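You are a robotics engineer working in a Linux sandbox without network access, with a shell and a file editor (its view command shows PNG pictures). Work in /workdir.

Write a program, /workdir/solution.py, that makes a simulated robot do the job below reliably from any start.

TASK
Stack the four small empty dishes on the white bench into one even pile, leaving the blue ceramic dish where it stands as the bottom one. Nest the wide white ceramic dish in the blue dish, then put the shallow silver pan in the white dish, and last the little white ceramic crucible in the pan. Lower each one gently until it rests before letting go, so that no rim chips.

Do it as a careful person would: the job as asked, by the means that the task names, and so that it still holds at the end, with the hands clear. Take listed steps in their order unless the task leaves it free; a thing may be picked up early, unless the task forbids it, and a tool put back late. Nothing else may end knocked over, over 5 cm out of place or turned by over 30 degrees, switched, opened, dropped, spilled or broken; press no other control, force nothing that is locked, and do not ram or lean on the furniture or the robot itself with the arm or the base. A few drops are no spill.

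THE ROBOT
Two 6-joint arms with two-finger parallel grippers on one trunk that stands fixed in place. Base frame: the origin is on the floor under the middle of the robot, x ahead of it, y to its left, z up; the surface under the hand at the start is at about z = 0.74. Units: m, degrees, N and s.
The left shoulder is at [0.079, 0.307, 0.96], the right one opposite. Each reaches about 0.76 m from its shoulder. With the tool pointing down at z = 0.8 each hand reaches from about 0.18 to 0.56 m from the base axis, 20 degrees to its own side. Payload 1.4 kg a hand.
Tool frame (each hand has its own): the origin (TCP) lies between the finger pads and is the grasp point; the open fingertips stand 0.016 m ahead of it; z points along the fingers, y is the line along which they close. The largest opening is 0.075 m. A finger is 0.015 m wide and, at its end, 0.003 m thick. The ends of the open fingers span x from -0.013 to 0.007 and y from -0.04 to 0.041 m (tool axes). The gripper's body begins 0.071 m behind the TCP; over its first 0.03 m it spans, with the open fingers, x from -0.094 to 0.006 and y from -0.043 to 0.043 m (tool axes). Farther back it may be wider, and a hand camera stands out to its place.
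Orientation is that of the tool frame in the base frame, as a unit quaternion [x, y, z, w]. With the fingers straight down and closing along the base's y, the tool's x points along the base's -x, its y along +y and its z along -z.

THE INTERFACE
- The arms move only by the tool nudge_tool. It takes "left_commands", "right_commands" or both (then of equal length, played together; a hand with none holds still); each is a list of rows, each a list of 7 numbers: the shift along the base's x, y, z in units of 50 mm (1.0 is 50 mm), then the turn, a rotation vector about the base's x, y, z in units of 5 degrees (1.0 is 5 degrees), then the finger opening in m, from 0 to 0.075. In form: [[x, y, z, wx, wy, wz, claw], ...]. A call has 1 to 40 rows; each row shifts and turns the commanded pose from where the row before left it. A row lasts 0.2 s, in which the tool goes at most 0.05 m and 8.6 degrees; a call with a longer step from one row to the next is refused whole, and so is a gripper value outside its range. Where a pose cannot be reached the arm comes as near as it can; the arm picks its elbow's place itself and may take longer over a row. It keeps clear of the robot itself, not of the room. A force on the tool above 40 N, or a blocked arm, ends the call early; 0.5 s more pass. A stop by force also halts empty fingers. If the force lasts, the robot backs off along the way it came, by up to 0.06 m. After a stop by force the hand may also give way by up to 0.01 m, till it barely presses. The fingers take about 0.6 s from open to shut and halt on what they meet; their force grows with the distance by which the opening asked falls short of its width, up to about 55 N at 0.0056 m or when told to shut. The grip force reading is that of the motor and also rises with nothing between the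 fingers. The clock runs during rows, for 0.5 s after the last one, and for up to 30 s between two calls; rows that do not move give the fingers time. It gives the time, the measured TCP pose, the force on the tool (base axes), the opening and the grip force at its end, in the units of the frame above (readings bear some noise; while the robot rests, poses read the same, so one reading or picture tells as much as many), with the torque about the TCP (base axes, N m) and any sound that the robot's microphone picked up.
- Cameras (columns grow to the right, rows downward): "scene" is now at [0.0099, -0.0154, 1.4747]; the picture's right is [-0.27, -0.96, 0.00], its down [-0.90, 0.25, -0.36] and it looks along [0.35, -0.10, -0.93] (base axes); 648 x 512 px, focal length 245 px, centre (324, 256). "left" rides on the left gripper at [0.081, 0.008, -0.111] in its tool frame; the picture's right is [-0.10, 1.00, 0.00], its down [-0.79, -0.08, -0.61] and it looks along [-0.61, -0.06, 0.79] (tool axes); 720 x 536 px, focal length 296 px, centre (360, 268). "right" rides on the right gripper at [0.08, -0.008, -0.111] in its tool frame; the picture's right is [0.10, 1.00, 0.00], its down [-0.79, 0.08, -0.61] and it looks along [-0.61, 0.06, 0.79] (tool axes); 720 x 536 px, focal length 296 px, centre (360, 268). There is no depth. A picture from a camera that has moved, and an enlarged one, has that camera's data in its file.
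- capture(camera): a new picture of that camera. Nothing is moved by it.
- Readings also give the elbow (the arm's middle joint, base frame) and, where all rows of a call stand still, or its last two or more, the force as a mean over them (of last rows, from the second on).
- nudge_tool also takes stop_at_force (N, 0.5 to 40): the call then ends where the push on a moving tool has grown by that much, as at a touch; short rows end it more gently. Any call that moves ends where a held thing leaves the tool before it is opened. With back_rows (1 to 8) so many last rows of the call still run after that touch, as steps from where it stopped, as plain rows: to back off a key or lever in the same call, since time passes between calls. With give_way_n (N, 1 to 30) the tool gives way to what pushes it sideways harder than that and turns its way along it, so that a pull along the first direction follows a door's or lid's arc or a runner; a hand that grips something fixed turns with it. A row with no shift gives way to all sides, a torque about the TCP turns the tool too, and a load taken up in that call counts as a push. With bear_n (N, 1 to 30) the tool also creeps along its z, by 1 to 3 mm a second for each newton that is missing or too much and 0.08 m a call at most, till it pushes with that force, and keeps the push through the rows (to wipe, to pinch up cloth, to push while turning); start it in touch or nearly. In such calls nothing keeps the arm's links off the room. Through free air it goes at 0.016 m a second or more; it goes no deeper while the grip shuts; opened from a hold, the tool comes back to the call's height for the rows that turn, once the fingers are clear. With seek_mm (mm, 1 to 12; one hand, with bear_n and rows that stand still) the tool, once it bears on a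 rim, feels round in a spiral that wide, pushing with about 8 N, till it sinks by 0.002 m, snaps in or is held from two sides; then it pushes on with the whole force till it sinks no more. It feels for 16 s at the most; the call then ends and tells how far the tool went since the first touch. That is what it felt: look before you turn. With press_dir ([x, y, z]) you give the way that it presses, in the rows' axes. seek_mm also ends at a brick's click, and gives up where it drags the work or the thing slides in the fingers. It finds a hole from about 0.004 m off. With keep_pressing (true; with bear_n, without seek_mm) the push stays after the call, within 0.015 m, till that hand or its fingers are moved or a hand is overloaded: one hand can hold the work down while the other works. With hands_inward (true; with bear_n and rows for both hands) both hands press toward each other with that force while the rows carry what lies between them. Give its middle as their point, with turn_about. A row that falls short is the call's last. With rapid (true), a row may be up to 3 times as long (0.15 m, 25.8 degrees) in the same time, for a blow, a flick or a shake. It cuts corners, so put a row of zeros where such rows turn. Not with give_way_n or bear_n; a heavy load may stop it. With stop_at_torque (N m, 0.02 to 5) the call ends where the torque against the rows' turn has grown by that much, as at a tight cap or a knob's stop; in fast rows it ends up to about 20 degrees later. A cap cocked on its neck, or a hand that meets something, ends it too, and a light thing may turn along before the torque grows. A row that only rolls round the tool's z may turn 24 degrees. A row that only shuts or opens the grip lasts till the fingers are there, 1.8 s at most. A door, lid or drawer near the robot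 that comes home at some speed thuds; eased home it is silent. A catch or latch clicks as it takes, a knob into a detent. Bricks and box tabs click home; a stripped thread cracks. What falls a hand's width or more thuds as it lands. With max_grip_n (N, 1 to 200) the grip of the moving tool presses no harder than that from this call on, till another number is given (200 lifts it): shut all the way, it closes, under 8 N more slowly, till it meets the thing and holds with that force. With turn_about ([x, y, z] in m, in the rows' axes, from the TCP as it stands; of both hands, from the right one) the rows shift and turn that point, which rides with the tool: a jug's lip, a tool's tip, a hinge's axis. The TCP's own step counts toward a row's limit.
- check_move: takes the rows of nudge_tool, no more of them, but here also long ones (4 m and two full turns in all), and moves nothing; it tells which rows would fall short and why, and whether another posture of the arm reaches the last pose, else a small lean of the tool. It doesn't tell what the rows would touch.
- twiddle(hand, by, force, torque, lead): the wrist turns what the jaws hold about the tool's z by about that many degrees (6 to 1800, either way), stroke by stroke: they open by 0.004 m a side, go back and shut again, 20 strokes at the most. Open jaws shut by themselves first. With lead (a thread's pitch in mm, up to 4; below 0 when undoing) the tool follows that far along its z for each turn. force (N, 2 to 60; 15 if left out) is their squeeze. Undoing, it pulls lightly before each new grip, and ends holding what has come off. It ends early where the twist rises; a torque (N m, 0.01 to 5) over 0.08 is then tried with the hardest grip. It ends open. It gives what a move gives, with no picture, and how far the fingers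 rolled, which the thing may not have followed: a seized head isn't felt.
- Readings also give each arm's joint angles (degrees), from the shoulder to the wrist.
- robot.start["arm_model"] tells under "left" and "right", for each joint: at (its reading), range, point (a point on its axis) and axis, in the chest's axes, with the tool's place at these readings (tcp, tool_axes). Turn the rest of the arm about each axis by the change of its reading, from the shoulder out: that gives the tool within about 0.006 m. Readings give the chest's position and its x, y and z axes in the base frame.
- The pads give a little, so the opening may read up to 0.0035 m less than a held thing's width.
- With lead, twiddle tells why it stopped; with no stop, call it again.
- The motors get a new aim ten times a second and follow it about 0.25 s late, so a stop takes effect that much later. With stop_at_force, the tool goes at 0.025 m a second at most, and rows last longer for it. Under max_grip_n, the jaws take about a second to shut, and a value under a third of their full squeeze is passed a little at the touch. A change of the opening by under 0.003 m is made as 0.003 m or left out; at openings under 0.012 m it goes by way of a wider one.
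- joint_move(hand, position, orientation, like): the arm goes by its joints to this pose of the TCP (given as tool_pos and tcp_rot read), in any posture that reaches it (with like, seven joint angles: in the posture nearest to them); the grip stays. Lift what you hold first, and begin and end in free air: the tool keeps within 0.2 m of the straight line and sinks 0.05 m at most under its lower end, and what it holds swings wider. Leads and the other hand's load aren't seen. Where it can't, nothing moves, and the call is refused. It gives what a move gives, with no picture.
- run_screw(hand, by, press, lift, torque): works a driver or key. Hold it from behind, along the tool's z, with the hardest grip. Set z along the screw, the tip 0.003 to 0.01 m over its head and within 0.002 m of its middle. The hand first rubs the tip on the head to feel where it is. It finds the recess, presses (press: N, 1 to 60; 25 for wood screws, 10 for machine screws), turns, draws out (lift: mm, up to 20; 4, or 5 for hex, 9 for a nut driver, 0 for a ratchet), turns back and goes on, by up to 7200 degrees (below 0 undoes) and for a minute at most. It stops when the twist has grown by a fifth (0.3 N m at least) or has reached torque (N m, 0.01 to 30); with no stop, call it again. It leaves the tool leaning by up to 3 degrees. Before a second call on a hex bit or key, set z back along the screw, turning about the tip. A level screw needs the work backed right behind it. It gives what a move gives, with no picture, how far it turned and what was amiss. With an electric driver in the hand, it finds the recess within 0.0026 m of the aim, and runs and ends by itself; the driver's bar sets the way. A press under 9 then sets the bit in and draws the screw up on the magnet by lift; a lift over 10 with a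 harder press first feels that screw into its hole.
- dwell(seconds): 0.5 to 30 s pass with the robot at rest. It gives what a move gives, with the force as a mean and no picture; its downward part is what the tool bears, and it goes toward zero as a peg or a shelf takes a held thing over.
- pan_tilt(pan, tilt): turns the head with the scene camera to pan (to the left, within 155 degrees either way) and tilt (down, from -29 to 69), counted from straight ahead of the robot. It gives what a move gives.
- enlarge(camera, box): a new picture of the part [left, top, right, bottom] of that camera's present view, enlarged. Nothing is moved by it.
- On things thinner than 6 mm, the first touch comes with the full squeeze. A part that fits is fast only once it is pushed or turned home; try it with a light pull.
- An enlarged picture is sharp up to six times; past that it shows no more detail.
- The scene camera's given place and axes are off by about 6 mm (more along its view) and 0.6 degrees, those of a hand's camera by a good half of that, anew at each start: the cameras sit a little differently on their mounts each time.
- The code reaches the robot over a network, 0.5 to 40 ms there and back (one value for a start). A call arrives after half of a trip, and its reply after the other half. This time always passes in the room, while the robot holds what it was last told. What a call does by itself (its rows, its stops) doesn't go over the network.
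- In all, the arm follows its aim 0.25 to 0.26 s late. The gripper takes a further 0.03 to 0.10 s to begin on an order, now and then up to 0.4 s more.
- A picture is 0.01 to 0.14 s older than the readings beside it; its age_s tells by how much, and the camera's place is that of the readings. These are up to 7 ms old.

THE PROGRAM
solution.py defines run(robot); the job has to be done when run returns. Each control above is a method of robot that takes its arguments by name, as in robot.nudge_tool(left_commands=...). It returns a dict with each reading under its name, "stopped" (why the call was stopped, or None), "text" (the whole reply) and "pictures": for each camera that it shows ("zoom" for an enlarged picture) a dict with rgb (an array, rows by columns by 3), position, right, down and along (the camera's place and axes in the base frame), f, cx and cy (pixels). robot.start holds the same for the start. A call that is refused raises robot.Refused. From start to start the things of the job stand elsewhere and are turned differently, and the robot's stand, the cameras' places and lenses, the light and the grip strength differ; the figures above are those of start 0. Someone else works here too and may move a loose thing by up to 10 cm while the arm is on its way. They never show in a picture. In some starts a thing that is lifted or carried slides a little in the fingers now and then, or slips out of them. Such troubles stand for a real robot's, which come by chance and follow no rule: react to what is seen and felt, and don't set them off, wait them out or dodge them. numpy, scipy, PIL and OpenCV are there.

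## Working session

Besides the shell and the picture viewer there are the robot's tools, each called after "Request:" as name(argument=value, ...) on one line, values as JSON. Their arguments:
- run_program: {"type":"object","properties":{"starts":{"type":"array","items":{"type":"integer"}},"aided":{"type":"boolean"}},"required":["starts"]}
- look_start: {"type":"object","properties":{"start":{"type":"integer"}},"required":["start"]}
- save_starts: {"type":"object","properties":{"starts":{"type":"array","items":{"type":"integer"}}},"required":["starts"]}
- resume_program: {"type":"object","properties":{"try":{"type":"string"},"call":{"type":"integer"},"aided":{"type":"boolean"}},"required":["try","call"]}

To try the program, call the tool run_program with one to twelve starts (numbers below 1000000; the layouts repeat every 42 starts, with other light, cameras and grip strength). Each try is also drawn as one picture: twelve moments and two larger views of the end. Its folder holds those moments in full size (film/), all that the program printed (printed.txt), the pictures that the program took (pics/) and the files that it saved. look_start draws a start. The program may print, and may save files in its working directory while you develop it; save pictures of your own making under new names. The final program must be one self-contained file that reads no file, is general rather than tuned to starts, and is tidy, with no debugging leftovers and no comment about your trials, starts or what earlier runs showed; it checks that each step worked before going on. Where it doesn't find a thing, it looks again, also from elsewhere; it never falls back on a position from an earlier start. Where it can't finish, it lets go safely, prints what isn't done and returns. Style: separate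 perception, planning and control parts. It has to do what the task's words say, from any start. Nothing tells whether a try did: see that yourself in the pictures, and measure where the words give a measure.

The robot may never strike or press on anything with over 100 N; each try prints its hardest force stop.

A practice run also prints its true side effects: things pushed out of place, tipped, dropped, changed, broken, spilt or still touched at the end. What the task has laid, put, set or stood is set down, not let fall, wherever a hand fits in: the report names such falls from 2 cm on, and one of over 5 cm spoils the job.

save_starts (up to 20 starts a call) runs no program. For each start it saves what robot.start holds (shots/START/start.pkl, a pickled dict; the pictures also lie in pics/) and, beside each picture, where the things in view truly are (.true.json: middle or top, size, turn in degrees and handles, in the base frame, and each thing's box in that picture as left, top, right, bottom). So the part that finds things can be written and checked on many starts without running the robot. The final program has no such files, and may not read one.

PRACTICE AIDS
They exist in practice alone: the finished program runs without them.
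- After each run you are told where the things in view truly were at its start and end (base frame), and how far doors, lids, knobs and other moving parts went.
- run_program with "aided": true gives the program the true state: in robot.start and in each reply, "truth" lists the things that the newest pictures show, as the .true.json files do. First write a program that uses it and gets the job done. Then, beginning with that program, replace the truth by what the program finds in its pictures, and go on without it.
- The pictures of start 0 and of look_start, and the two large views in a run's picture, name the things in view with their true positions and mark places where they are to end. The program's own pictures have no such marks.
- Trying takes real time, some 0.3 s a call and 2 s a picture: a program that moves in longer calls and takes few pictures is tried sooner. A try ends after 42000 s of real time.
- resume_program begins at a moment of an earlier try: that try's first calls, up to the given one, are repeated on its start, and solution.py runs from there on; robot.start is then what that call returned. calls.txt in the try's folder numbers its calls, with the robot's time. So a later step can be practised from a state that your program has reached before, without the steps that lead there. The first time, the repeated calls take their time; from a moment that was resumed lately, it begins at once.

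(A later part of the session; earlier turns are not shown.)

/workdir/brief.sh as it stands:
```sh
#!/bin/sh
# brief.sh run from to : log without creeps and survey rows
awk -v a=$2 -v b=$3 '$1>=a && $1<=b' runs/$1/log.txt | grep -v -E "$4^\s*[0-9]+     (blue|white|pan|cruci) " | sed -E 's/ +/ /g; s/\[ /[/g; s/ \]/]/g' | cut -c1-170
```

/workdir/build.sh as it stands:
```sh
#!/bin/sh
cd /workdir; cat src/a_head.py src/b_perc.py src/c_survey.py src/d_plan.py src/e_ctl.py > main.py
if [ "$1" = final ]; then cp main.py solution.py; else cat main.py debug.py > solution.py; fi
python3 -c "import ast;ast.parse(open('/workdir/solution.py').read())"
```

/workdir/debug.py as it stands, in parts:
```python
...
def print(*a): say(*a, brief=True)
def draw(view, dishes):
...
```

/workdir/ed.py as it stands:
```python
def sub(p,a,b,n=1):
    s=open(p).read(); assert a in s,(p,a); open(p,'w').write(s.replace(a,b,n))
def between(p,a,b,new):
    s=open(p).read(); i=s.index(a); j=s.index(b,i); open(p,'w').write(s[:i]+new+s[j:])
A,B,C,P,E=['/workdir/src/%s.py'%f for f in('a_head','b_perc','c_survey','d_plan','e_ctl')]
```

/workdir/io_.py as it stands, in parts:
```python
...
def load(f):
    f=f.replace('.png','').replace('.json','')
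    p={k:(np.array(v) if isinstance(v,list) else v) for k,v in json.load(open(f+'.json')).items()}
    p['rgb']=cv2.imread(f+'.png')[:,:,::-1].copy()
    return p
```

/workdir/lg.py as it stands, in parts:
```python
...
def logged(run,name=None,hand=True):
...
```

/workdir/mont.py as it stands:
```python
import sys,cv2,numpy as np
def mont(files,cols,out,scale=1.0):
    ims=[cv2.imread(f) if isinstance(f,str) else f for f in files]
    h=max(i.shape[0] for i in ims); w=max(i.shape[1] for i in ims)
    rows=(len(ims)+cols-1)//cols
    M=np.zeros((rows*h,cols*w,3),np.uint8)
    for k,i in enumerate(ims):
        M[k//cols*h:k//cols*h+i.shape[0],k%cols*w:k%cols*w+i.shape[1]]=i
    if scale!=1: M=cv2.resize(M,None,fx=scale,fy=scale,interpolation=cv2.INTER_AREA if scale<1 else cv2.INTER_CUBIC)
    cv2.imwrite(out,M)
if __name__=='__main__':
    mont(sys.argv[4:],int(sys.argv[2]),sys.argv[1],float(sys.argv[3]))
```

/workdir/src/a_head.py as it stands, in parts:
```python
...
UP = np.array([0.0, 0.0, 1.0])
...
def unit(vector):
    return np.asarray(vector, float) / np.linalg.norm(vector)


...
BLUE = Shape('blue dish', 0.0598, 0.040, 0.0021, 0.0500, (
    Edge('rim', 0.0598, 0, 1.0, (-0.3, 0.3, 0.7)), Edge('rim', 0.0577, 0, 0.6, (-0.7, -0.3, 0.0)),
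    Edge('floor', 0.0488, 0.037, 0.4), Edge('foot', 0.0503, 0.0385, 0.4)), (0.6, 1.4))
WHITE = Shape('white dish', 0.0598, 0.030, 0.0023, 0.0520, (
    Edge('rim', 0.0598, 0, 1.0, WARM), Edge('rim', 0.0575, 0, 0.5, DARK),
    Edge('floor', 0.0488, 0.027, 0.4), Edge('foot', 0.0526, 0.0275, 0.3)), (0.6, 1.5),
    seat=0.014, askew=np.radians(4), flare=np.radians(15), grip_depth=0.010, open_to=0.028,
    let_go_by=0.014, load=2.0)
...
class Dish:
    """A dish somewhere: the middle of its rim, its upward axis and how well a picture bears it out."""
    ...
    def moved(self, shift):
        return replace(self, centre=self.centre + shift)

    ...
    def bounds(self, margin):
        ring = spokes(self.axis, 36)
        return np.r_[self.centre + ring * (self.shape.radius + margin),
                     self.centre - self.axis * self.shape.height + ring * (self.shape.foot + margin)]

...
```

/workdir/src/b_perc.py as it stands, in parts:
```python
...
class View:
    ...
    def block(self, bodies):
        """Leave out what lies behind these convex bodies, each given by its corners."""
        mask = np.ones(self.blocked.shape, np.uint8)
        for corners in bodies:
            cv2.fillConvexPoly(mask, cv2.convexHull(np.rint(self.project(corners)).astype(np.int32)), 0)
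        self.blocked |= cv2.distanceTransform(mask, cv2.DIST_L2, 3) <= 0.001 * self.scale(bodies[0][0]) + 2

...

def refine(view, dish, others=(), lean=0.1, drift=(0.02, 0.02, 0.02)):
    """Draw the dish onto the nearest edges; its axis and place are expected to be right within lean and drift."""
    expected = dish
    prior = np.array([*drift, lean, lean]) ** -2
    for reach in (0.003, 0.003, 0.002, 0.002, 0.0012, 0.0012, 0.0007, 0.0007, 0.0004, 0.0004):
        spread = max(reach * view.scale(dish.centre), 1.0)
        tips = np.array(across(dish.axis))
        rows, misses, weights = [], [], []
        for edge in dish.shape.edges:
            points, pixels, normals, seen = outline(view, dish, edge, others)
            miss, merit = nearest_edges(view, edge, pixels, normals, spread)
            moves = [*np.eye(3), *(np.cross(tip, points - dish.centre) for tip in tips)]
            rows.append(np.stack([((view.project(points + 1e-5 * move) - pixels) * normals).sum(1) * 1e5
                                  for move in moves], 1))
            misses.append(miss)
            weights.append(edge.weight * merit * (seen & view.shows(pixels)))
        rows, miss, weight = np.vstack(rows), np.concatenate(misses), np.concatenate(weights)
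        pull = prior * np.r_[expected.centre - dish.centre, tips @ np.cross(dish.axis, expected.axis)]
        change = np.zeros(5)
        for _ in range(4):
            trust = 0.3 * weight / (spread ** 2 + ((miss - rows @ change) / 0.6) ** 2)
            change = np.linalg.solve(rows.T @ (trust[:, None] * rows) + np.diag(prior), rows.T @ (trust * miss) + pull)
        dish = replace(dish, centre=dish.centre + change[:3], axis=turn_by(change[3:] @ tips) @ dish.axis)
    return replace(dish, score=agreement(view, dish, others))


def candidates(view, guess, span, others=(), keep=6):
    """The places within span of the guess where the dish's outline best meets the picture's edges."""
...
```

View /workdir/v/a.jpg

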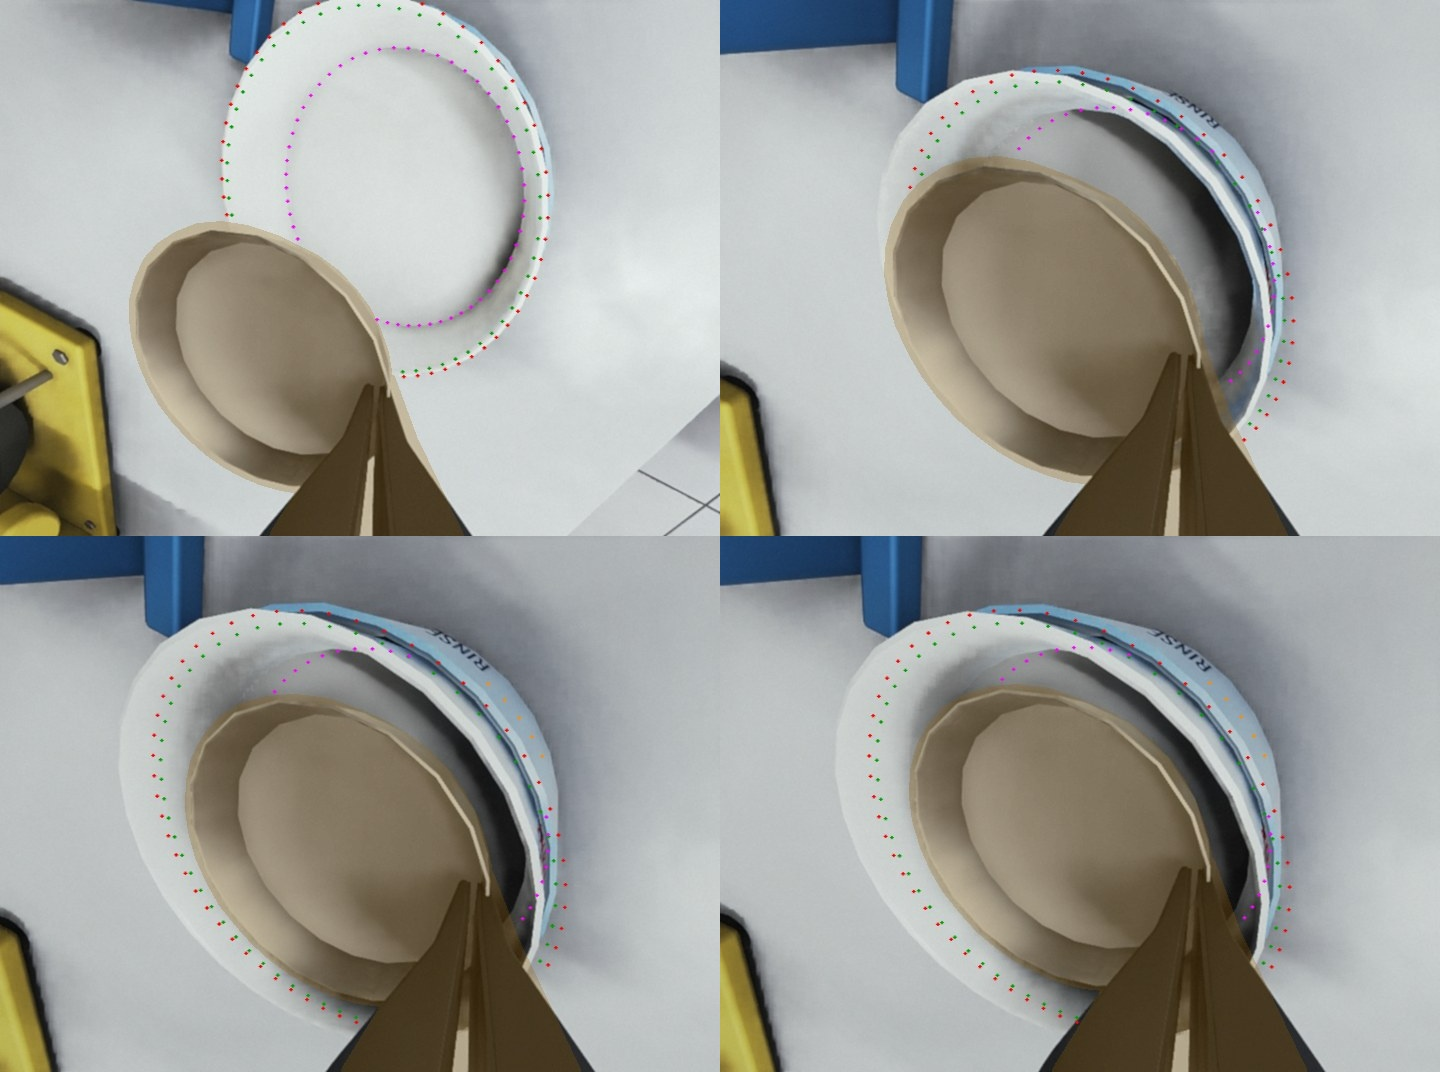

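```bash
cd /workdir && R=runs/018_start3; ./brief.sh 018_start3 196 290 'travel|creep|' | head -70;  ls $R | grep cru | tr '\n' ' '
```

```text
196 fit white 0.70 [581.2 -40.9 799.1] moved [-4.1 0.4 5.1] tilt [-0.8 0.6] T[585. -40. 780.] foot 0.764 tilt 1
196 fit pan 0.57 [584.3 -39.7 785.5] moved [-1. 1.5 3.] tilt [-1.1 0.5] T[587. -39. 777.] foot 0.768 tilt 1
196 fit cruci 0.33 [582.4 -53.1 811.2] moved [-4.3 -13.3 0.2] tilt [-0.3 -1.4] T[456. 330. 760.] foot 0.74 tilt 0
196 SURVEY pile 3
196 PLAN crucible left 1.00 [-26. 0.] [0. 0.] RELAY [500. 64. 780.]
198 fit cruci 0.70 [455.2 329.8 774.8] moved [-1.3 -1.5 -5.2] tilt [1.7 -1.2] T[456. 330. 760.] foot 0.74 tilt 0
201 fit cruci 0.67 [457.7 330.7 776.] moved [0.5 2.3 1.1] tilt [-0. -0.2] T[456. 330. 760.] foot 0.74 tilt 0
204 fit cruci 0.64 [457. 328.1 775.9] moved [-0.7 -2.5 -0.1] tilt [-0.3 0.] T[456. 330. 760.] foot 0.74 tilt 0
205 fingers (0.0, 7) 0.0376 16.0
207 fit cruci 0.65 [453.4 330. 801.5] moved [-2.8 1.7 2.1] tilt [-0.4 1.1] T[455. 331. 784.] foot 0.763 tilt 1
218 RELEASE crucible T[498. 65. 761.] foot 0.739 tilt 6
220 fingers (0.0532, 5) 0.0532 0.0
228 fit white 0.70 [580.7 -40.7 799.9] moved [-4.7 0.3 5.9] tilt [-0.9 0.4] T[585. -40. 780.] foot 0.764 tilt 1
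228 fit pan 0.56 [584.3 -39.6 785.7] moved [-1.1 1.4 3.2] tilt [-1. 0.5] T[587. -39. 777.] foot 0.768 tilt 1
228 fit cruci 0.34 [584.6 -52.2 808.7] moved [-2.1 -12.5 -2.3] tilt [-0.7 -0.5] T[496. 64. 760.] foot 0.74 tilt 0
228 SURVEY pile 3
228 PLAN crucible right 1.00 [-38. 0.] [0. 0.] 
230 fit cruci 0.65 [499.6 54.2 771.5] moved [3.7 -9.6 -8.5] tilt [2.1 -0.3] T[496. 64. 760.] foot 0.74 tilt 0
232 fit cruci 0.62 [501. 55.1 772.6] moved [-1.2 1.3 0.7] tilt [0.2 0.3] T[496. 64. 760.] foot 0.74 tilt 0
235 fit cruci 0.65 [499.7 57.3 774.4] moved [-1.5 2.1 1.7] tilt [0.3 -0.6] T[496. 64. 760.] foot 0.74 tilt 0
236 fingers (0.0, 7) 0.0378 16.2
238 fit cruci 0.62 [498.3 57.4 795.4] moved [-0.5 0.4 -0.] tilt [0.5 0.4] T[495. 64. 780.] foot 0.76 tilt 1
240 fit cruci 0.77 [585.9 -41.8 863.2] moved [1.8 0. 0.1] tilt [1.3 0.2] T[581. -36. 851.] foot 0.829 tilt 3
240 fit white 0.62 [588.9 -46.7 787.4] moved [3.6 -5.6 -6.6] tilt [-0.7 0.5] T[585. -40. 780.] foot 0.764 tilt 1
240 held [-9.6 0.5 -6.6] [-40.2 0.4] level [-0.1 -1.9 -0.] rel [-2.1 4.1 75.9] true [-4. 4. 76.]
245 fit cruci 0.79 [587.7 -46.1 835.1] moved [0. -0.5 -0.1] tilt [-0.3 0.2] T[584. -42. 824.] foot 0.803 tilt 1
245 follow white 0.57 moved [-1.3 2. -0.3]
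245 held [-9.5 0.1 -6.5] [-40.2 0.5] level [-0.1 -2. -0.] rel [0.8 -2. 48.2] true [-1. -2. 49.]
247 fit cruci 0.79 [586.8 -44.1 835.8] moved [0.1 0.1 0.3] tilt [-0.1 0.1] T[583. -40. 824.] foot 0.803 tilt 1
247 follow white 0.58 moved [0.5 1.4 0.1]
247 held [-9.8 0.2 -6.7] [-40. 0.5] level [-0.4 -1.9 0.] rel [-0.4 -1.2 48.8] true [-2. 0. 49.]
250 fit cruci 0.76 [588.4 -41.1 817.3] moved [-1.3 -0.2 0.8] tilt [1.5 -0.4] T[586. -36. 805.] foot 0.785 tilt 0
250 follow white 0.56 moved [0.6 -1.1 -0.1]
250 held [-9.3 -0. -8.1] [-42.1 0.5] level [-0.4 -1.7 0.] rel [0.7 2.8 30.4] true [1. 4. 30.]
253 fit cruci 0.77 [587.4 -44.4 814.6] moved [0.1 -0.2 0.] tilt [-0.1 -0.2] T[585. -39. 802.] foot 0.781 tilt 1
253 follow white 0.56 moved [0.6 -0.4 -0.]
253 held [-9.3 -0.2 -8.] [-42.1 0.4] level [-0.4 -1.6 0.] rel [-0.9 -0. 27.8] true [0. 1. 27.]
260 fit cruci 0.71 [608.9 -42.9 803.8] moved [17.6 2.2 -1.3] tilt [-1.9 -0.5] T[588. -37. 794.] foot 0.772 tilt 3
260 follow white 0.46 moved [-0.5 -1.5 -0.2]
260 held [-21.3 2. 5.] [-41.4 0.5] level [-0.7 -1.6 0.] rel [21. 3. 17.1] true [3. 3. 19.]
263 fit cruci 0.76 [562.1 -48.3 817.] moved [-14.9 -1.7 1.] tilt [-1.4 -0.7] T[557. -44. 805.] foot 0.785 tilt 1
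263 follow white 0.52 moved [-0.1 0.6 -0.2]
263 held [-10.8 0.4 -5.6] [-40.2 0.3] level [-0.5 -1.6 0.] rel [-25.6 -3.1 30.5] true [-28. -4. 30.]
270 fit cruci 0.63 [577.7 -46.3 804.6] moved [-0.6 0.2 0.7] tilt [1.2 -0.5] T[573. -40. 793.] foot 0.773 tilt 0
270 follow white 0.56 moved [0.6 -1.4 -0.3]
270 held [-10.8 0.6 -6.5] [-42.2 0.4] level [-0.4 -1.6 0.] rel [-10.6 0.3 18.5] true [-12. 0. 18.]
274 fit cruci 0.76 [581.6 -48.8 815.7] moved [-2.1 -0.7 0.1] tilt [-0.3 -0.1] T[579. -43. 804.] foot 0.783 tilt 2
274 follow white 0.56 moved [0.4 1. -0.1]
274 held [-9.3 -0.1 -8.] [-42.3 0.5] level [-0.4 -1.6 0.] rel [-7.1 -3.2 29.7] true [-6. -3. 29.]
280 fit cruci 0.68 [603.7 -46.4 803.] moved [20.4 0.5 -1.6] tilt [-1.3 -0.2] T[582. -42. 793.] foot 0.772 tilt 2
280 follow white 0.57 moved [-0.7 1. -0.2]
280 held [-23.2 0.4 7.1] [-41.5 0.3] level [-0.4 -1.5 0.] rel [15.7 -1.8 17.2] true [-3. -2. 18.]
284 fit cruci 0.70 [575.9 -47.3 813.6] moved [2. -1.8 -0.7] tilt [-2.1 -0.9] T[551. -42. 804.] foot 0.784 tilt 1
284 follow white 0.51 moved [0. -1.2 0.1]
284 held [-24.2 -1.4 9.] [-39.3 -0.7] level [-0.4 -1.5 0.] rel [-12.2 -1.5 27.6] true [-34. -2. 29.]
f196_cru.jpg f198_cru.jpg f201_cru.jpg f204_cru.jpg f207_cru.jpg f228_cru.jpg f230_cru.jpg f232_cru.jpg f235_cru.jpg f238_cru.jpg f240_cru.jpg f245_cru.jpg f247_cru.jpg f250_cru.jpg f253_cru.jpg f260_cru.jpg f263_cru.jpg f270_cru.jpg f274_cru.jpg f280_cru.jpg f284_cru.jpg f291_cru.jpg f295_cru.jpg f319_cru.jpg f321_cru.jpg f323_cru.jpg f325_cru.jpg f328_cru.jpg f330_cru.jpg f335_cru.jpg f339_cru.jpg f343_cru.jpg f346_cru.jpg f349_cru.jpg f352_cru.jpg f356_cru.jpg f360_cru.jpg f362_cru.jpg f366_cru.jpg f369_cru.jpg f373_cru.jpg f377_cru.jpg f381_cru.jpg f405_cru.jpg f407_cru.jpg f409_cru.jpg f412_cru.jpg f416_cru.jpg f418_cru.jpg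 f422_cru.jpg 
```

```bash
cd /workdir && R=runs/018_start3; python3 mont.py v/a.jpg 2 0.9 $R/f253_cru.jpg $R/f260_cru.jpg $R/f270_cru.jpg $R/f284_cru.jpg
```

```text
(no output)
```

View /workdir/v/a.jpg

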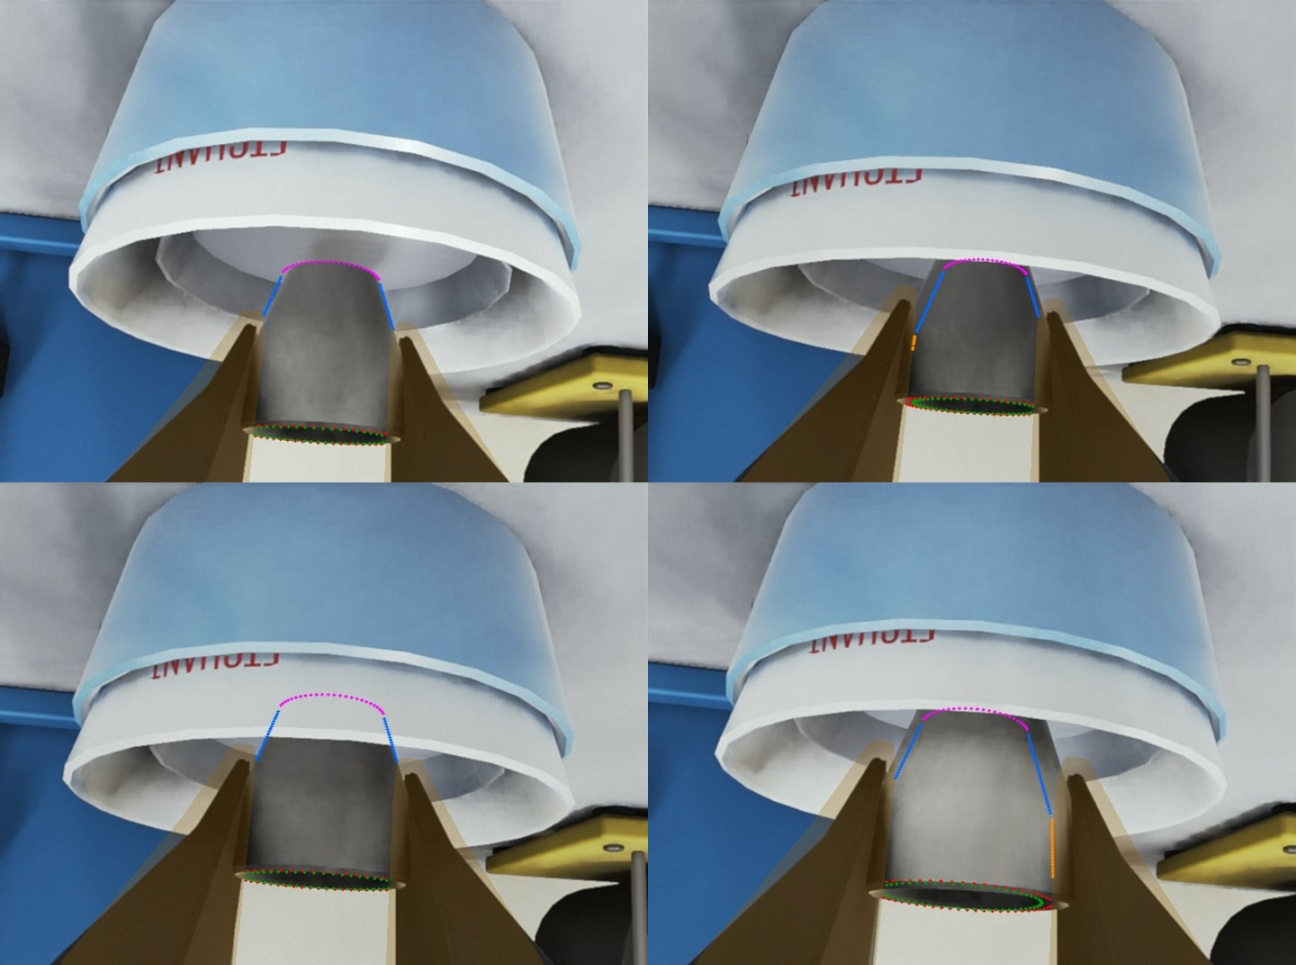

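```bash
cd /workdir && R=runs/018_start3; python3 mont.py v/a.jpg 2 0.8 $R/f051_blu.jpg $R/f057_blu.jpg $R/f060_blu.jpg $R/f066_blu.jpg; ./brief.sh 018_start3 49 60 'travel|creep|'
```

```text
 49 fit white 0.48 [510.3 146.7 792.7] moved [-1.1 0.9 -0.2] tilt [-0.1 0.5] T[506. 144. 781.] foot 0.765 tilt 0
 51 fit white 0.55 [599.7 -19.7 847.3] moved [-0.1 -0.1 -0.2] tilt [-0.8 1.2] T[596. -20. 833.] foot 0.816 tilt 1
 51 fit blue 0.70 [590.9 -40.5 779.3] moved [6. 0.5 -0.7] tilt [-1. 0.] T[585. -40. 760.] foot 0.74 tilt 0
 51 held [-3.6 -55.1 18.7] [0.2 -15.1] level [-2.4 -0.7 0.] rel [10. 20.8 67.8] true [11. 20. 68.]
 57 fit white 0.54 [588.7 -40.9 813.3] moved [-0.2 -0.1 -0.4] tilt [0.1 -0.1] T[585. -41. 798.] foot 0.782 tilt 0
 57 follow blue 0.64 moved [-0.2 0.1 0.]
 57 held [-3.5 -54.8 19.1] [0. -15.3] level [-2.2 -0.9 0.] rel [-0.9 -0.7 34.8] true [0. -1. 33.]
 60 fit white 0.53 [590.7 -39. 803.8] moved [0.3 -0.1 0.1] tilt [-0. -0.1] T[585. -41. 788.] foot 0.772 tilt 0
 60 follow blue 0.61 moved [2.4 2.1 0.1]
 60 held [-3.5 -55.2 19.1] [0.1 -15.2] level [-2. -1.1 0.] rel [-1.4 -0.9 25.1] true [0. -1. 23.]
```

View /workdir/v/a.jpg

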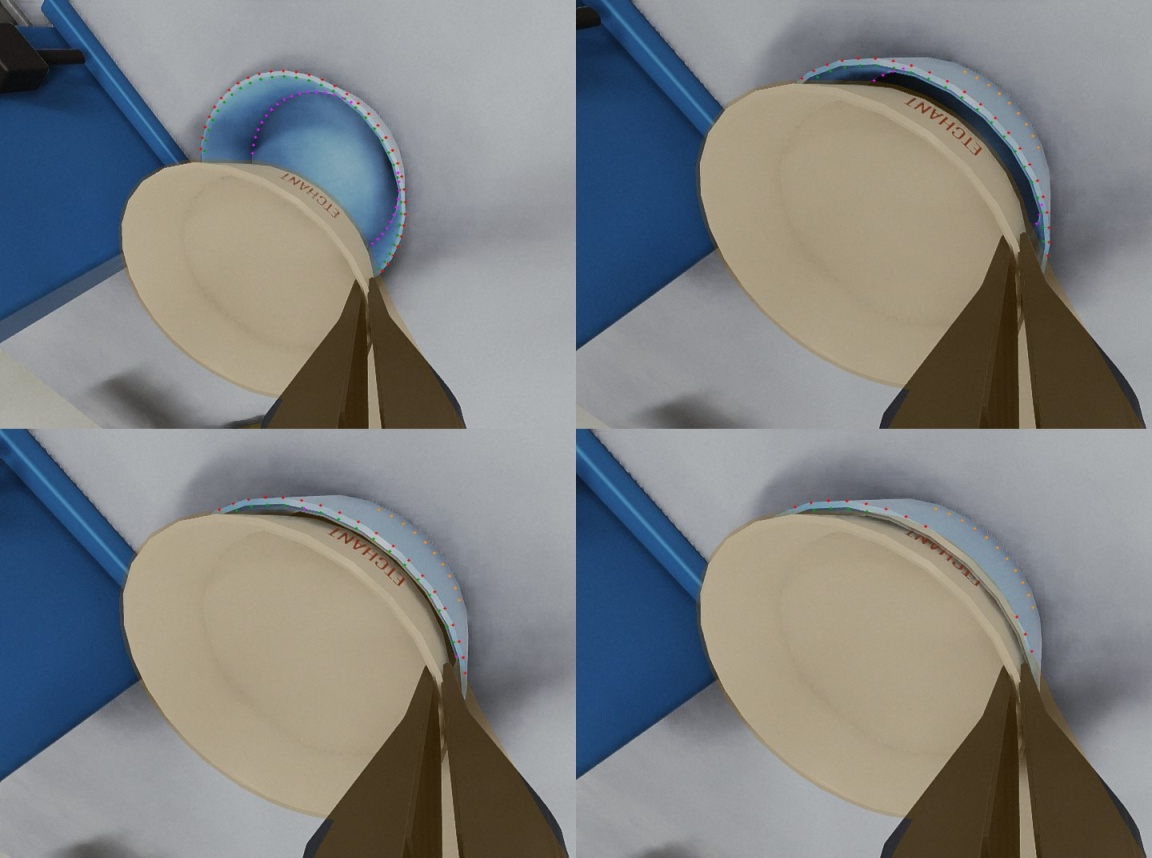

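```bash
cd /workdir && python3 - <<'E'
from ed import *
sub(B,'''def refine(view, dish, others=(), lean=0.1, drift=(0.02, 0.02, 0.02)):
    """Draw the dish onto the nearest edges; its axis and place are expected to be right within lean and drift."""
    expected = dish
    prior = np.array([*drift, lean, lean]) ** -2
''','''def refine(view, dish, others=(), lean=0.1, drift=0.02, expected=None):
    """Draw the dish onto the nearest edges; it should stay within lean and drift of where it is expected."""
    expected = expected or dish
    prior = np.array([drift, drift, drift, lean, lean]) ** -2
''')
E
./build.sh; cat > t15.py <<'E'
from lg import *
import sys
from multiprocessing import Pool
np.set_printoptions(precision=1,suppress=True,linewidth=200)
def samples(run):
    rel={e['n']:e for e in pickle.load(open(f'runs/{run}/log.pkl','rb')) if e['kind']=='rel'}
    seen=set()
    for e,v,g,d in logged(run):
        r=rel.get(e['n'])
        if r is None or r['name']!=e['name'] or r['true'] is None or e['n'] in seen: continue
        seen.add(e['n'])
        if r['true'][2]>52: continue
        if np.linalg.norm(d.centre-g.centre)>.006: continue
        base=Dish(BLUE if d.shape is WHITE else WHITE,d.centre-r['true']/1e3,UP)
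        v.block([d.bounds(0)]); yield e['n'],v,d,base,r['true']
def m(v,g,span,lean,drift):
    fits=[refine(v,s,(),lean,drift,g) for s in (g,*candidates(v,g,span,keep=4))]
    return max(fits,key=lambda d:d.score-.04*(np.linalg.norm(d.centre-g.centre)/span)**2)
M={'r1.5':lambda v,g:refine(v,g,(),.01,.0015),'L.02':lambda v,g:m(v,g,.01,.01,.02),'L.003':lambda v,g:m(v,g,.01,.01,.003),'L.0015':lambda v,g:m(v,g,.01,.01,.0015)}
def job(run):
    rng=np.random.default_rng(1); out=[]
    for n,v,d,base,true in samples(run):
        for mag in (.001,.007):
            g=base.moved(unit(rng.normal(size=3))*mag)
            for k,f in M.items():
                fit=f(v,g); out.append((run,n,d.shape.name,mag,k,true[2],(fit.centre-base.centre)*1e3,fit.score))
    return out
if __name__=='__main__':
    with Pool(2) as p: R=sum(p.map(job,sys.argv[1:]),[])
    pickle.dump(R,open('v/t15.pkl','wb'))
    for name in('white dish','pan','crucible'):
        for mag in(.001,.007):
            for k in M:
                E=np.array([r[6] for r in R if r[2]==name and r[3]==mag and r[4]==k]); S=[r[7] for r in R if r[2]==name and r[3]==mag and r[4]==k]
                l=np.hypot(E[:,0],E[:,1]); z=np.abs(E[:,2])
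                print(name,mag,k,len(E),'lat med/90/max',np.percentile(l,[50,90,100]),'z',np.percentile(z,[50,90,100]),'mean',E.mean(0),'score',np.percentile(S,[0,10,50])*100)
E
time OMP_NUM_THREADS=1 python3 t15.py 014_start21 014_start3 014_start6 018_start3 018_start4 018_start7 018_start8
```

```text
white dish 0.001 r1.5 33 lat med/90/max [0.4 0.6 1.9] z [0.3 0.6 1. ] mean [ 0.  -0.   0.1] score [38.5 47.7 60.8]
white dish 0.001 L.02 33 lat med/90/max [0.4 0.9 2.4] z [0.4 1.2 4.2] mean [-0.1 -0.1  0.5] score [39.9 48.7 61. ]
white dish 0.001 L.003 33 lat med/90/max [0.4 0.6 2.5] z [0.3 0.6 3.1] mean [ 0.  -0.1  0.3] score [38.5 48.7 60.9]
white dish 0.001 L.0015 33 lat med/90/max [0.4 0.6 2. ] z [0.3 0.6 1. ] mean [ 0.  -0.1  0.1] score [38.5 48.  60.8]
white dish 0.007 r1.5 33 lat med/90/max [6.1 6.7 7. ] z [3.1 6.1 6.3] mean [0.5 1.6 1.1] score [ 4.2  6.3 23.2]
white dish 0.007 L.02 33 lat med/90/max [0.4 0.8 2.4] z [0.4 1.3 4.2] mean [-0.  -0.1  0.5] score [40.4 48.7 61. ]
white dish 0.007 L.003 33 lat med/90/max [1.  5.1 6.6] z [3.3 4.9 5.5] mean [0.6 0.4 0.4] score [ 3.8 26.1 59.3]
white dish 0.007 L.0015 33 lat med/90/max [6.  6.7 7. ] z [3.1 6.1 6.3] mean [0.5 1.6 1.1] score [ 4.2  6.3 23.2]
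pan 0.001 r1.5 54 lat med/90/max [0.9 1.7 2.1] z [0.5 1.2 1.9] mean [ 0.1  0.5 -0.3] score [35.3 58.5 63.9]
pan 0.001 L.02 54 lat med/90/max [1.  2.1 2.3] z [0.8 2.1 5.5] mean [ 0.1  0.5 -0.3] score [44.9 58.4 64.6]
pan 0.001 L.003 54 lat med/90/max [1.  1.9 2.3] z [0.7 1.9 4.2] mean [ 0.1  0.5 -0.3] score [48.2 58.5 63.9]
pan 0.001 L.0015 54 lat med/90/max [0.9 1.7 2.1] z [0.5 1.2 1.9] mean [ 0.1  0.5 -0.3] score [35.3 58.5 63.9]
pan 0.007 r1.5 54 lat med/90/max [5.5 6.8 7.1] z [3.2 5.8 7.3] mean [ 0.2  0.2 -0.7] score [15.  19.8 27.3]
pan 0.007 L.02 54 lat med/90/max [1.  2.1 2.3] z [0.8 2.1 5.6] mean [ 0.1  0.5 -0.3] score [44.7 58.4 64.6]
pan 0.007 L.003 54 lat med/90/max [0.9 1.9 2.4] z [0.7 2.1 5.5] mean [ 0.   0.4 -0. ] score [43.  57.4 63.1]
pan 0.007 L.0015 54 lat med/90/max [5.2 6.7 7.2] z [3.1 5.6 6.5] mean [ 0.2  0.  -0.7] score [15.5 20.9 31.4]
crucible 0.001 r1.5 46 lat med/90/max [1.2 2.3 3.7] z [1.  1.6 3. ] mean [ 0.3  0.3 -0.7] score [12.4 39.2 59.6]
crucible 0.001 L.02 46 lat med/90/max [ 1.5  4.8 12.7] z [1.1 2.6 4.6] mean [ 0.8  0.1 -0.7] score [26.1 40.1 59.7]
crucible 0.001 L.003 46 lat med/90/max [1.4 3.3 4.7] z [1.1 1.8 5.3] mean [ 0.6  0.2 -0.8] score [20.7 40.2 59.7]
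crucible 0.001 L.0015 46 lat med/90/max [1.3 2.3 3.7] z [1.  1.6 3. ] mean [ 0.3  0.3 -0.7] score [14.6 39.2 59.6]
crucible 0.007 r1.5 46 lat med/90/max [5.3 6.7 7.3] z [3.1 6.6 7. ] mean [-0.1  0.1 -0.9] score [10.3 17.2 22.8]
crucible 0.007 L.02 46 lat med/90/max [ 1.5  4.8 11.4] z [1.  2.3 6.2] mean [ 0.6  0.4 -0.6] score [24.7 40.1 59.7]
crucible 0.007 L.003 46 lat med/90/max [ 1.4  4.7 10. ] z [1.  2.5 4.9] mean [ 0.5  0.4 -0.7] score [15.7 39.  59.6]
crucible 0.007 L.0015 46 lat med/90/max [5.1 6.8 7.5] z [2.4 5.7 7. ] mean [-0.1 -0.  -0.7] score [10.3 19.7 28.4]
real	1m1.113s
user	1m54.624s
sys	0m0.491s
```

```bash
cd /workdir && cat > t16.py <<'E'
from t15 import *
from mont import mont
R=pickle.load(open('v/t15.pkl','rb'))
bad=sorted({(r[0],r[1]) for r in R if r[2]=='crucible' and r[4]=='L.02' and r[3]==.001 and (np.hypot(*r[6][:2])>3 or r[7]<.42)})
print(bad); ims=[]
for run in sorted({b[0] for b in bad}):
    for n,v,d,base,true in samples(run):
        if (run,n) in bad:
            f=m(v,base,.01,.01,.02); print(run,n,(f.centre-base.centre)*1e3,round(f.score,2),true); ims.append(draw(v,[f]))
mont(ims[:9],3,'v/a.jpg',.65)
E
python3 t16.py
```

```text
[('014_start21', 122), ('014_start6', 143), ('014_start6', 176), ('014_start6', 185), ('018_start3', 284), ('018_start3', 339), ('018_start3', 343), ('018_start3', 349), ('018_start3', 373), ('018_start3', 377), ('018_start8', 109), ('018_start8', 120)]
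014_start21 122 [ 4.8 -0.4 -1.5] 0.58 [ 4.  1. 18.]
014_start6 143 [ 4.9 -2.  -6.5] 0.41 [-2.  0. 43.]
014_start6 176 [ 3.   0.8 -2.5] 0.58 [-2.  1. 18.]
014_start6 185 [ 3.   0.9 -3.1] 0.58 [ 0.  1. 18.]
018_start3 284 [-21.9  -0.5   1.4] 0.51 [-34.  -2.  29.]
018_start3 339 [-3.6  3.2  0.2] 0.4 [-21.  12.  24.]
018_start3 343 [-1.   3.  -0.5] 0.4 [-15.  10.  27.]
018_start3 349 [ 3.5 -3.8 -1.7] 0.34 [-3.  1. 18.]
018_start3 373 [12.1 -3.7  3.3] 0.26 [ 12. -17.  18.]
018_start3 377 [10.3 -4.   4.7] 0.32 [ 18. -22.  18.]
018_start8 109 [ 3.7 -1.3 -2. ] 0.61 [ 1.  0. 18.]
018_start8 120 [ 4.1 -0.7 -0.9] 0.62 [ 6. -1. 19.]
```

View /workdir/v/a.jpg

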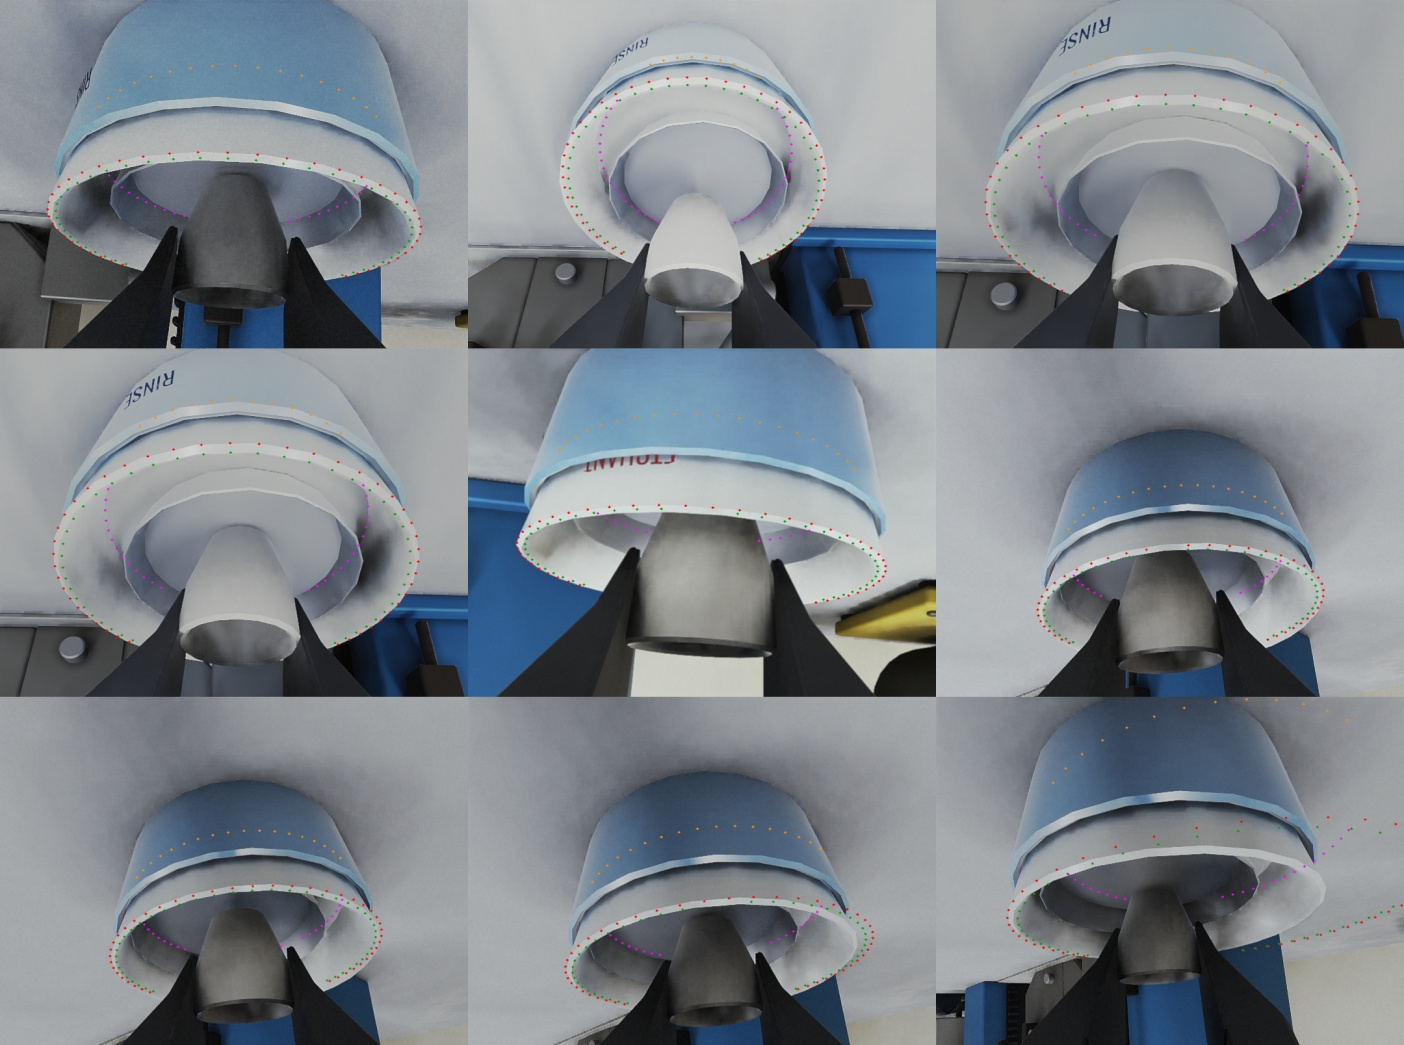

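```bash
cd /workdir && ./brief.sh 018_start3 291 430 'travel|creep|' | grep -v "fit pan" | head -90
```

```text
291 fit cruci 0.72 [552.6 -47.3 807.3] moved [-23.4 -0.4 3.1] tilt [0.4 -0.2] T[551. -40. 796.] foot 0.775 tilt 1
291 follow white 0.50 moved [-0.3 -1. -0.2]
291 held [-8.3 -1.9 -8.5] [-40.4 -0.4] level [-0.3 -1.5 0.] rel [-35.1 -0.6 21.6] true [-34. 0. 21.]
295 fit cruci 0.73 [593.6 -44.7 814.9] moved [2.4 1.9 -0.7] tilt [-0.3 0.8] T[590. -41. 804.] foot 0.783 tilt 1
295 follow white 0.46 moved [1.5 2.2 0.2]
295 held [-9.7 0. -6.4] [-40.3 0.3] level [-0.3 -1.4 0.] rel [4.4 -0.1 28.9] true [5. -1. 29.]
309 RELEASE crucible T[497. 62. 760.] foot 0.74 tilt 0
311 fingers (0.0532, 5) 0.0532 0.1
313 Looking again: the crucible does not sit evenly.
319 fit white 0.68 [581.6 -40.8 798.6] moved [-3.7 0.3 4.6] tilt [-1.1 0.3] T[585. -40. 780.] foot 0.764 tilt 1
319 fit cruci 0.29 [573. -41.7 807.5] moved [-3.9 1.2 -3.5] tilt [0.6 -0.] T[497. 62. 760.] foot 0.74 tilt 0
319 SURVEY pile 3
319 PLAN crucible left 0.63 [-38. 0.] [0. -36.] 
321 fit cruci 0.69 [501.4 65.2 778.5] moved [4.6 3.1 -1.5] tilt [-0.2 -0.9] T[497. 62. 760.] foot 0.74 tilt 0
323 fit cruci 0.65 [499.7 63.5 778.7] moved [-1.5 -0.6 0.3] tilt [0.1 -0.4] T[497. 62. 760.] foot 0.74 tilt 0
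325 fit cruci 0.57 [498.9 63.1 780.2] moved [-0.9 -0.2 1.4] tilt [0.7 -0.8] T[497. 62. 760.] foot 0.74 tilt 0
326 fingers (0.0, 7) 0.0382 15.9
328 fit cruci 0.59 [498. 63.3 803.3] moved [-0. -0.3 -0.5] tilt [-1.7 0.3] T[496. 63. 783.] foot 0.763 tilt 0
330 fit cruci 0.66 [583.1 -40.2 856.8] moved [0.5 -0. -0.9] tilt [0.5 0.4] T[594. -47. 860.] foot 0.84 tilt 1
330 fit white 0.58 [569.7 -32.3 772.1] moved [-15.6 8.8 -21.9] tilt [2.1 -0.2] T[585. -40. 780.] foot 0.764 tilt 1
330 held [-8.9 -0.3 -6.6] [-35.5 0.5] level [-2.4 -2.7 -0.] rel [10.3 -7.6 85.2] true [9. -7. 85.]
335 fit cruci 0.58 [576.4 -34.4 812.8] moved [5.3 -2.9 -1.] tilt [0.3 -0.6] T[569. -30. 794.] foot 0.772 tilt 5
335 follow white KEPT moved [0. 0. 0.]
335 held [-13.2 0.5 -2.3] [-35.4 0.2] level [-2.4 -2.7 -0.] rel [4.1 -1.8 41.] true [-16. 10. 19.]
339 fit cruci 0.62 [567.8 -31. 817.9] moved [-2.9 2.6 0.6] tilt [1.2 1.3] T[564. -28. 799.] foot 0.777 tilt 5
339 follow white KEPT moved [0. 0. 0.]
339 held [-10.4 0.9 -5.] [-35.5 1.8] level [-2.4 -2.7 -0.] rel [-4.6 1.5 46.2] true [-21. 12. 24.]
343 fit cruci 0.54 [570.8 -33.5 822.1] moved [-2.3 0.1 0.6] tilt [-1.4 -1.1] T[570. -30. 802.] foot 0.78 tilt 4
343 follow white KEPT moved [0. 0. 0.]
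343 held [-9.2 -0.4 -6.7] [-35.1 0.2] level [-2.4 -2.7 -0.] rel [-1.6 -0.9 50.3] true [-15. 10. 27.]
346 fit cruci 0.55 [575.6 -30. 813.8] moved [-3.3 6.1 1.6] tilt [1.6 1.7] T[577. -36. 794.] foot 0.772 tilt 3
346 follow white KEPT moved [0. 0. 0.]
346 held [-5.2 2.5 -11.7] [-37.5 2.5] level [-2.4 -2.7 -0.] rel [3.3 2.6 42.] true [-8. 4. 19.]
349 fit cruci 0.52 [574. -31.4 814.] moved [-3.5 4.3 1.3] tilt [-0.3 0.8] T[582. -39. 793.] foot 0.773 tilt 1
349 follow white KEPT moved [0. 0. 0.]
349 held [-1.8 4. -16.1] [-38.7 3.3] level [-2.4 -2.7 -0.] rel [1.7 1.2 42.3] true [-3. 1. 18.]
352 fit cruci 0.49 [566.1 -36.7 815.8] moved [-10.9 -1.2 1.2] tilt [-2.7 -2.2] T[585. -42. 793.] foot 0.772 tilt 2
352 follow white KEPT moved [0. 0. 0.]
352 held [3.3 -3.3 -22.6] [-39.4 0.1] level [-2.4 -2.7 -0.] rel [-6.3 -4.1 44.] true [0. -2. 18.]
356 fit cruci 0.55 [600. -46.5 811.5] moved [14.4 -4.5 -1.8] tilt [-2.6 3.1] T[602. -52. 793.] foot 0.773 tilt 1
356 follow white KEPT moved [0. 0. 0.]
356 held [-5.8 1.6 -11.4] [-40.2 1.2] level [-2.4 -2.7 -0.] rel [27.6 -14. 39.7] true [17. -12. 18.]
360 fit cruci 0.53 [555.1 -15.4 814.] moved [-10.6 15.2 2.3] tilt [-0.4 1.] T[570. -33. 793.] foot 0.772 tilt 1
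360 follow white KEPT moved [0. 0. 0.]
360 held [5.6 7.7 -24.8] [-41.9 1.9] level [-2.4 -2.7 -0.] rel [-17.3 17.2 42.2] true [-15. 7. 18.]
362 fit cruci 0.53 [576.8 -38.7 812.2] moved [11.4 -10.7 -1.5] tilt [-3.4 1.7] T[581. -45. 793.] foot 0.772 tilt 2
362 follow white KEPT moved [0. 0. 0.]
362 held [-4.4 5.6 -13.] [-40.7 1.7] level [-2.4 -2.7 -0.] rel [4.4 -6.1 40.4] true [-4. -5. 18.]
366 fit cruci 0.55 [552.5 -21.1 813.5] moved [-9.3 5.8 1.4] tilt [-1.9 -0.7] T[563. -36. 793.] foot 0.772 tilt 1
366 follow white KEPT moved [0. 0. 0.]
366 held [2.6 4.9 -21.5] [-41.4 -0.1] level [-2.4 -2.7 -0.] rel [-19.9 11.4 41.7] true [-22. 4. 18.]
369 fit cruci 0.50 [551.9 -17.8 813.6] moved [-12.4 10.6 1.7] tilt [-1.1 1.2] T[576. -43. 793.] foot 0.772 tilt 1
369 follow white KEPT moved [0. 0. 0.]
369 held [13. 6.2 -34.] [-43. 0.3] level [-2.4 -2.7 -0.] rel [-20.4 14.8 41.9] true [-9. -3. 18.]
373 fit cruci 0.50 [572.8 -32.3 814.] moved [1.5 1.9 -0.1] tilt [-2.1 -0.9] T[597. -57. 793.] foot 0.773 tilt 1
373 follow white KEPT moved [0. 0. 0.]
373 held [13. 8.5 -33.9] [-43.7 -1.5] level [-2.4 -2.7 -0.] rel [0.5 0.3 42.2] true [12. -17. 18.]
377 fit cruci 0.59 [583.3 -38.2 810.2] moved [2.6 -2. -1.1] tilt [0.9 0.] T[603. -62. 793.] foot 0.773 tilt 1
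377 follow white KEPT moved [0. 0. 0.]
377 held [11.7 8.4 -30.7] [-48.9 -0.4] level [-2.4 -2.7 -0.] rel [10.9 -5.6 38.4] true [18. -22. 18.]
381 fit cruci 0.53 [553.7 -26. 811.5] moved [-13.3 4.3 2.3] tilt [-1.2 1.6] T[589. -53. 794.] foot 0.772 tilt 4
381 follow white KEPT moved [0. 0. 0.]
381 held [18.3 4. -42.5] [-49.3 0.7] level [-2.4 -2.7 -0.] rel [-18.7 6.6 39.8] true [4. -13. 19.]
395 RELEASE crucible T[545. 59. 761.] foot 0.739 tilt 2
397 fingers (0.0536, 5) 0.0536 0.1
399 Looking again: the crucible does not sit evenly.
405 fit white 0.67 [581.4 -40.9 798.7] moved [-3.8 0.3 4.7] tilt [-0.9 0.6] T[585. -40. 780.] foot 0.764 tilt 1
405 fit cruci 0.30 [579.5 -49.1 808.3] moved [-6.1 -0.1 -2.7] tilt [-1. 1.4] T[546. 59. 760.] foot 0.74 tilt 0
405 SURVEY pile 3
405 PLAN crucible right 0.21 [-38. 0.] [0. 0.] 
407 fit cruci 0.67 [548.4 49.3 769.5] moved [1.9 -8.8 -10.5] tilt [2.3 -0.6] T[546. 59. 760.] foot 0.74 tilt 0
409 fit cruci 0.63 [551.4 50.6 773.5] moved [-0.1 2.1 3.7] tilt [-0. 0.2] T[546. 59. 760.] foot 0.74 tilt 0
412 fit cruci 0.64 [551.7 51.4 774.] moved [0.3 0.7 0.5] tilt [0.2 0.] T[546. 59. 760.] foot 0.74 tilt 0
413 fingers (0.0, 7) 0.0378 16.1
416 fit cruci 0.63 [551.5 49.8 801.4] moved [-1. -0. -0.3] tilt [-2. 1.] T[546. 57. 787.] foot 0.767 tilt 1
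418 fit cruci 0.77 [583.2 -41.9 846.1] moved [-0.2 -0.7 -4.6] tilt [-5.2 -2.3] T[582. -34. 831.] foot 0.809 tilt 7
418 fit white 0.64 [588.5 -46.9 788.7] moved [3.4 -5.7 -5.3] tilt [-0.7 0.2] T[585. -40. 780.] foot 0.764 tilt 1
418 held [-6.4 0.1 -3.1] [-30. -1.8] level [-0.2 -1.8 -0.] rel [-4.6 4.9 57.5] true [-3. 6. 56.]
422 fit cruci 0.70 [587.5 -46.4 836.7] moved [-0.9 0.4 -0.] tilt [-2.4 -0.4] T[585. -41. 821.] foot 0.8 tilt 2
422 follow white 0.64 moved [1.4 1.1 0.4]
422 held [-5.6 0.5 -3.5] [-27.7 -2.1] level [0. -1.8 -0.] rel [-1.9 -0.9 47.8] true [0. -1. 46.]
423 Looking again: a way is out of reach of the right arm.
429 fit white 0.67 [581. -40.9 799.4] moved [-4.3 0.3 5.4] tilt [-1. 0.5] T[585. -40. 780.] foot 0.764 tilt 1
429 SURVEY pile 2
429 Not done, not in the pile: pan, crucible.
429 END off [0 0 15] [0 -8 3] [-389 -418 223]
```

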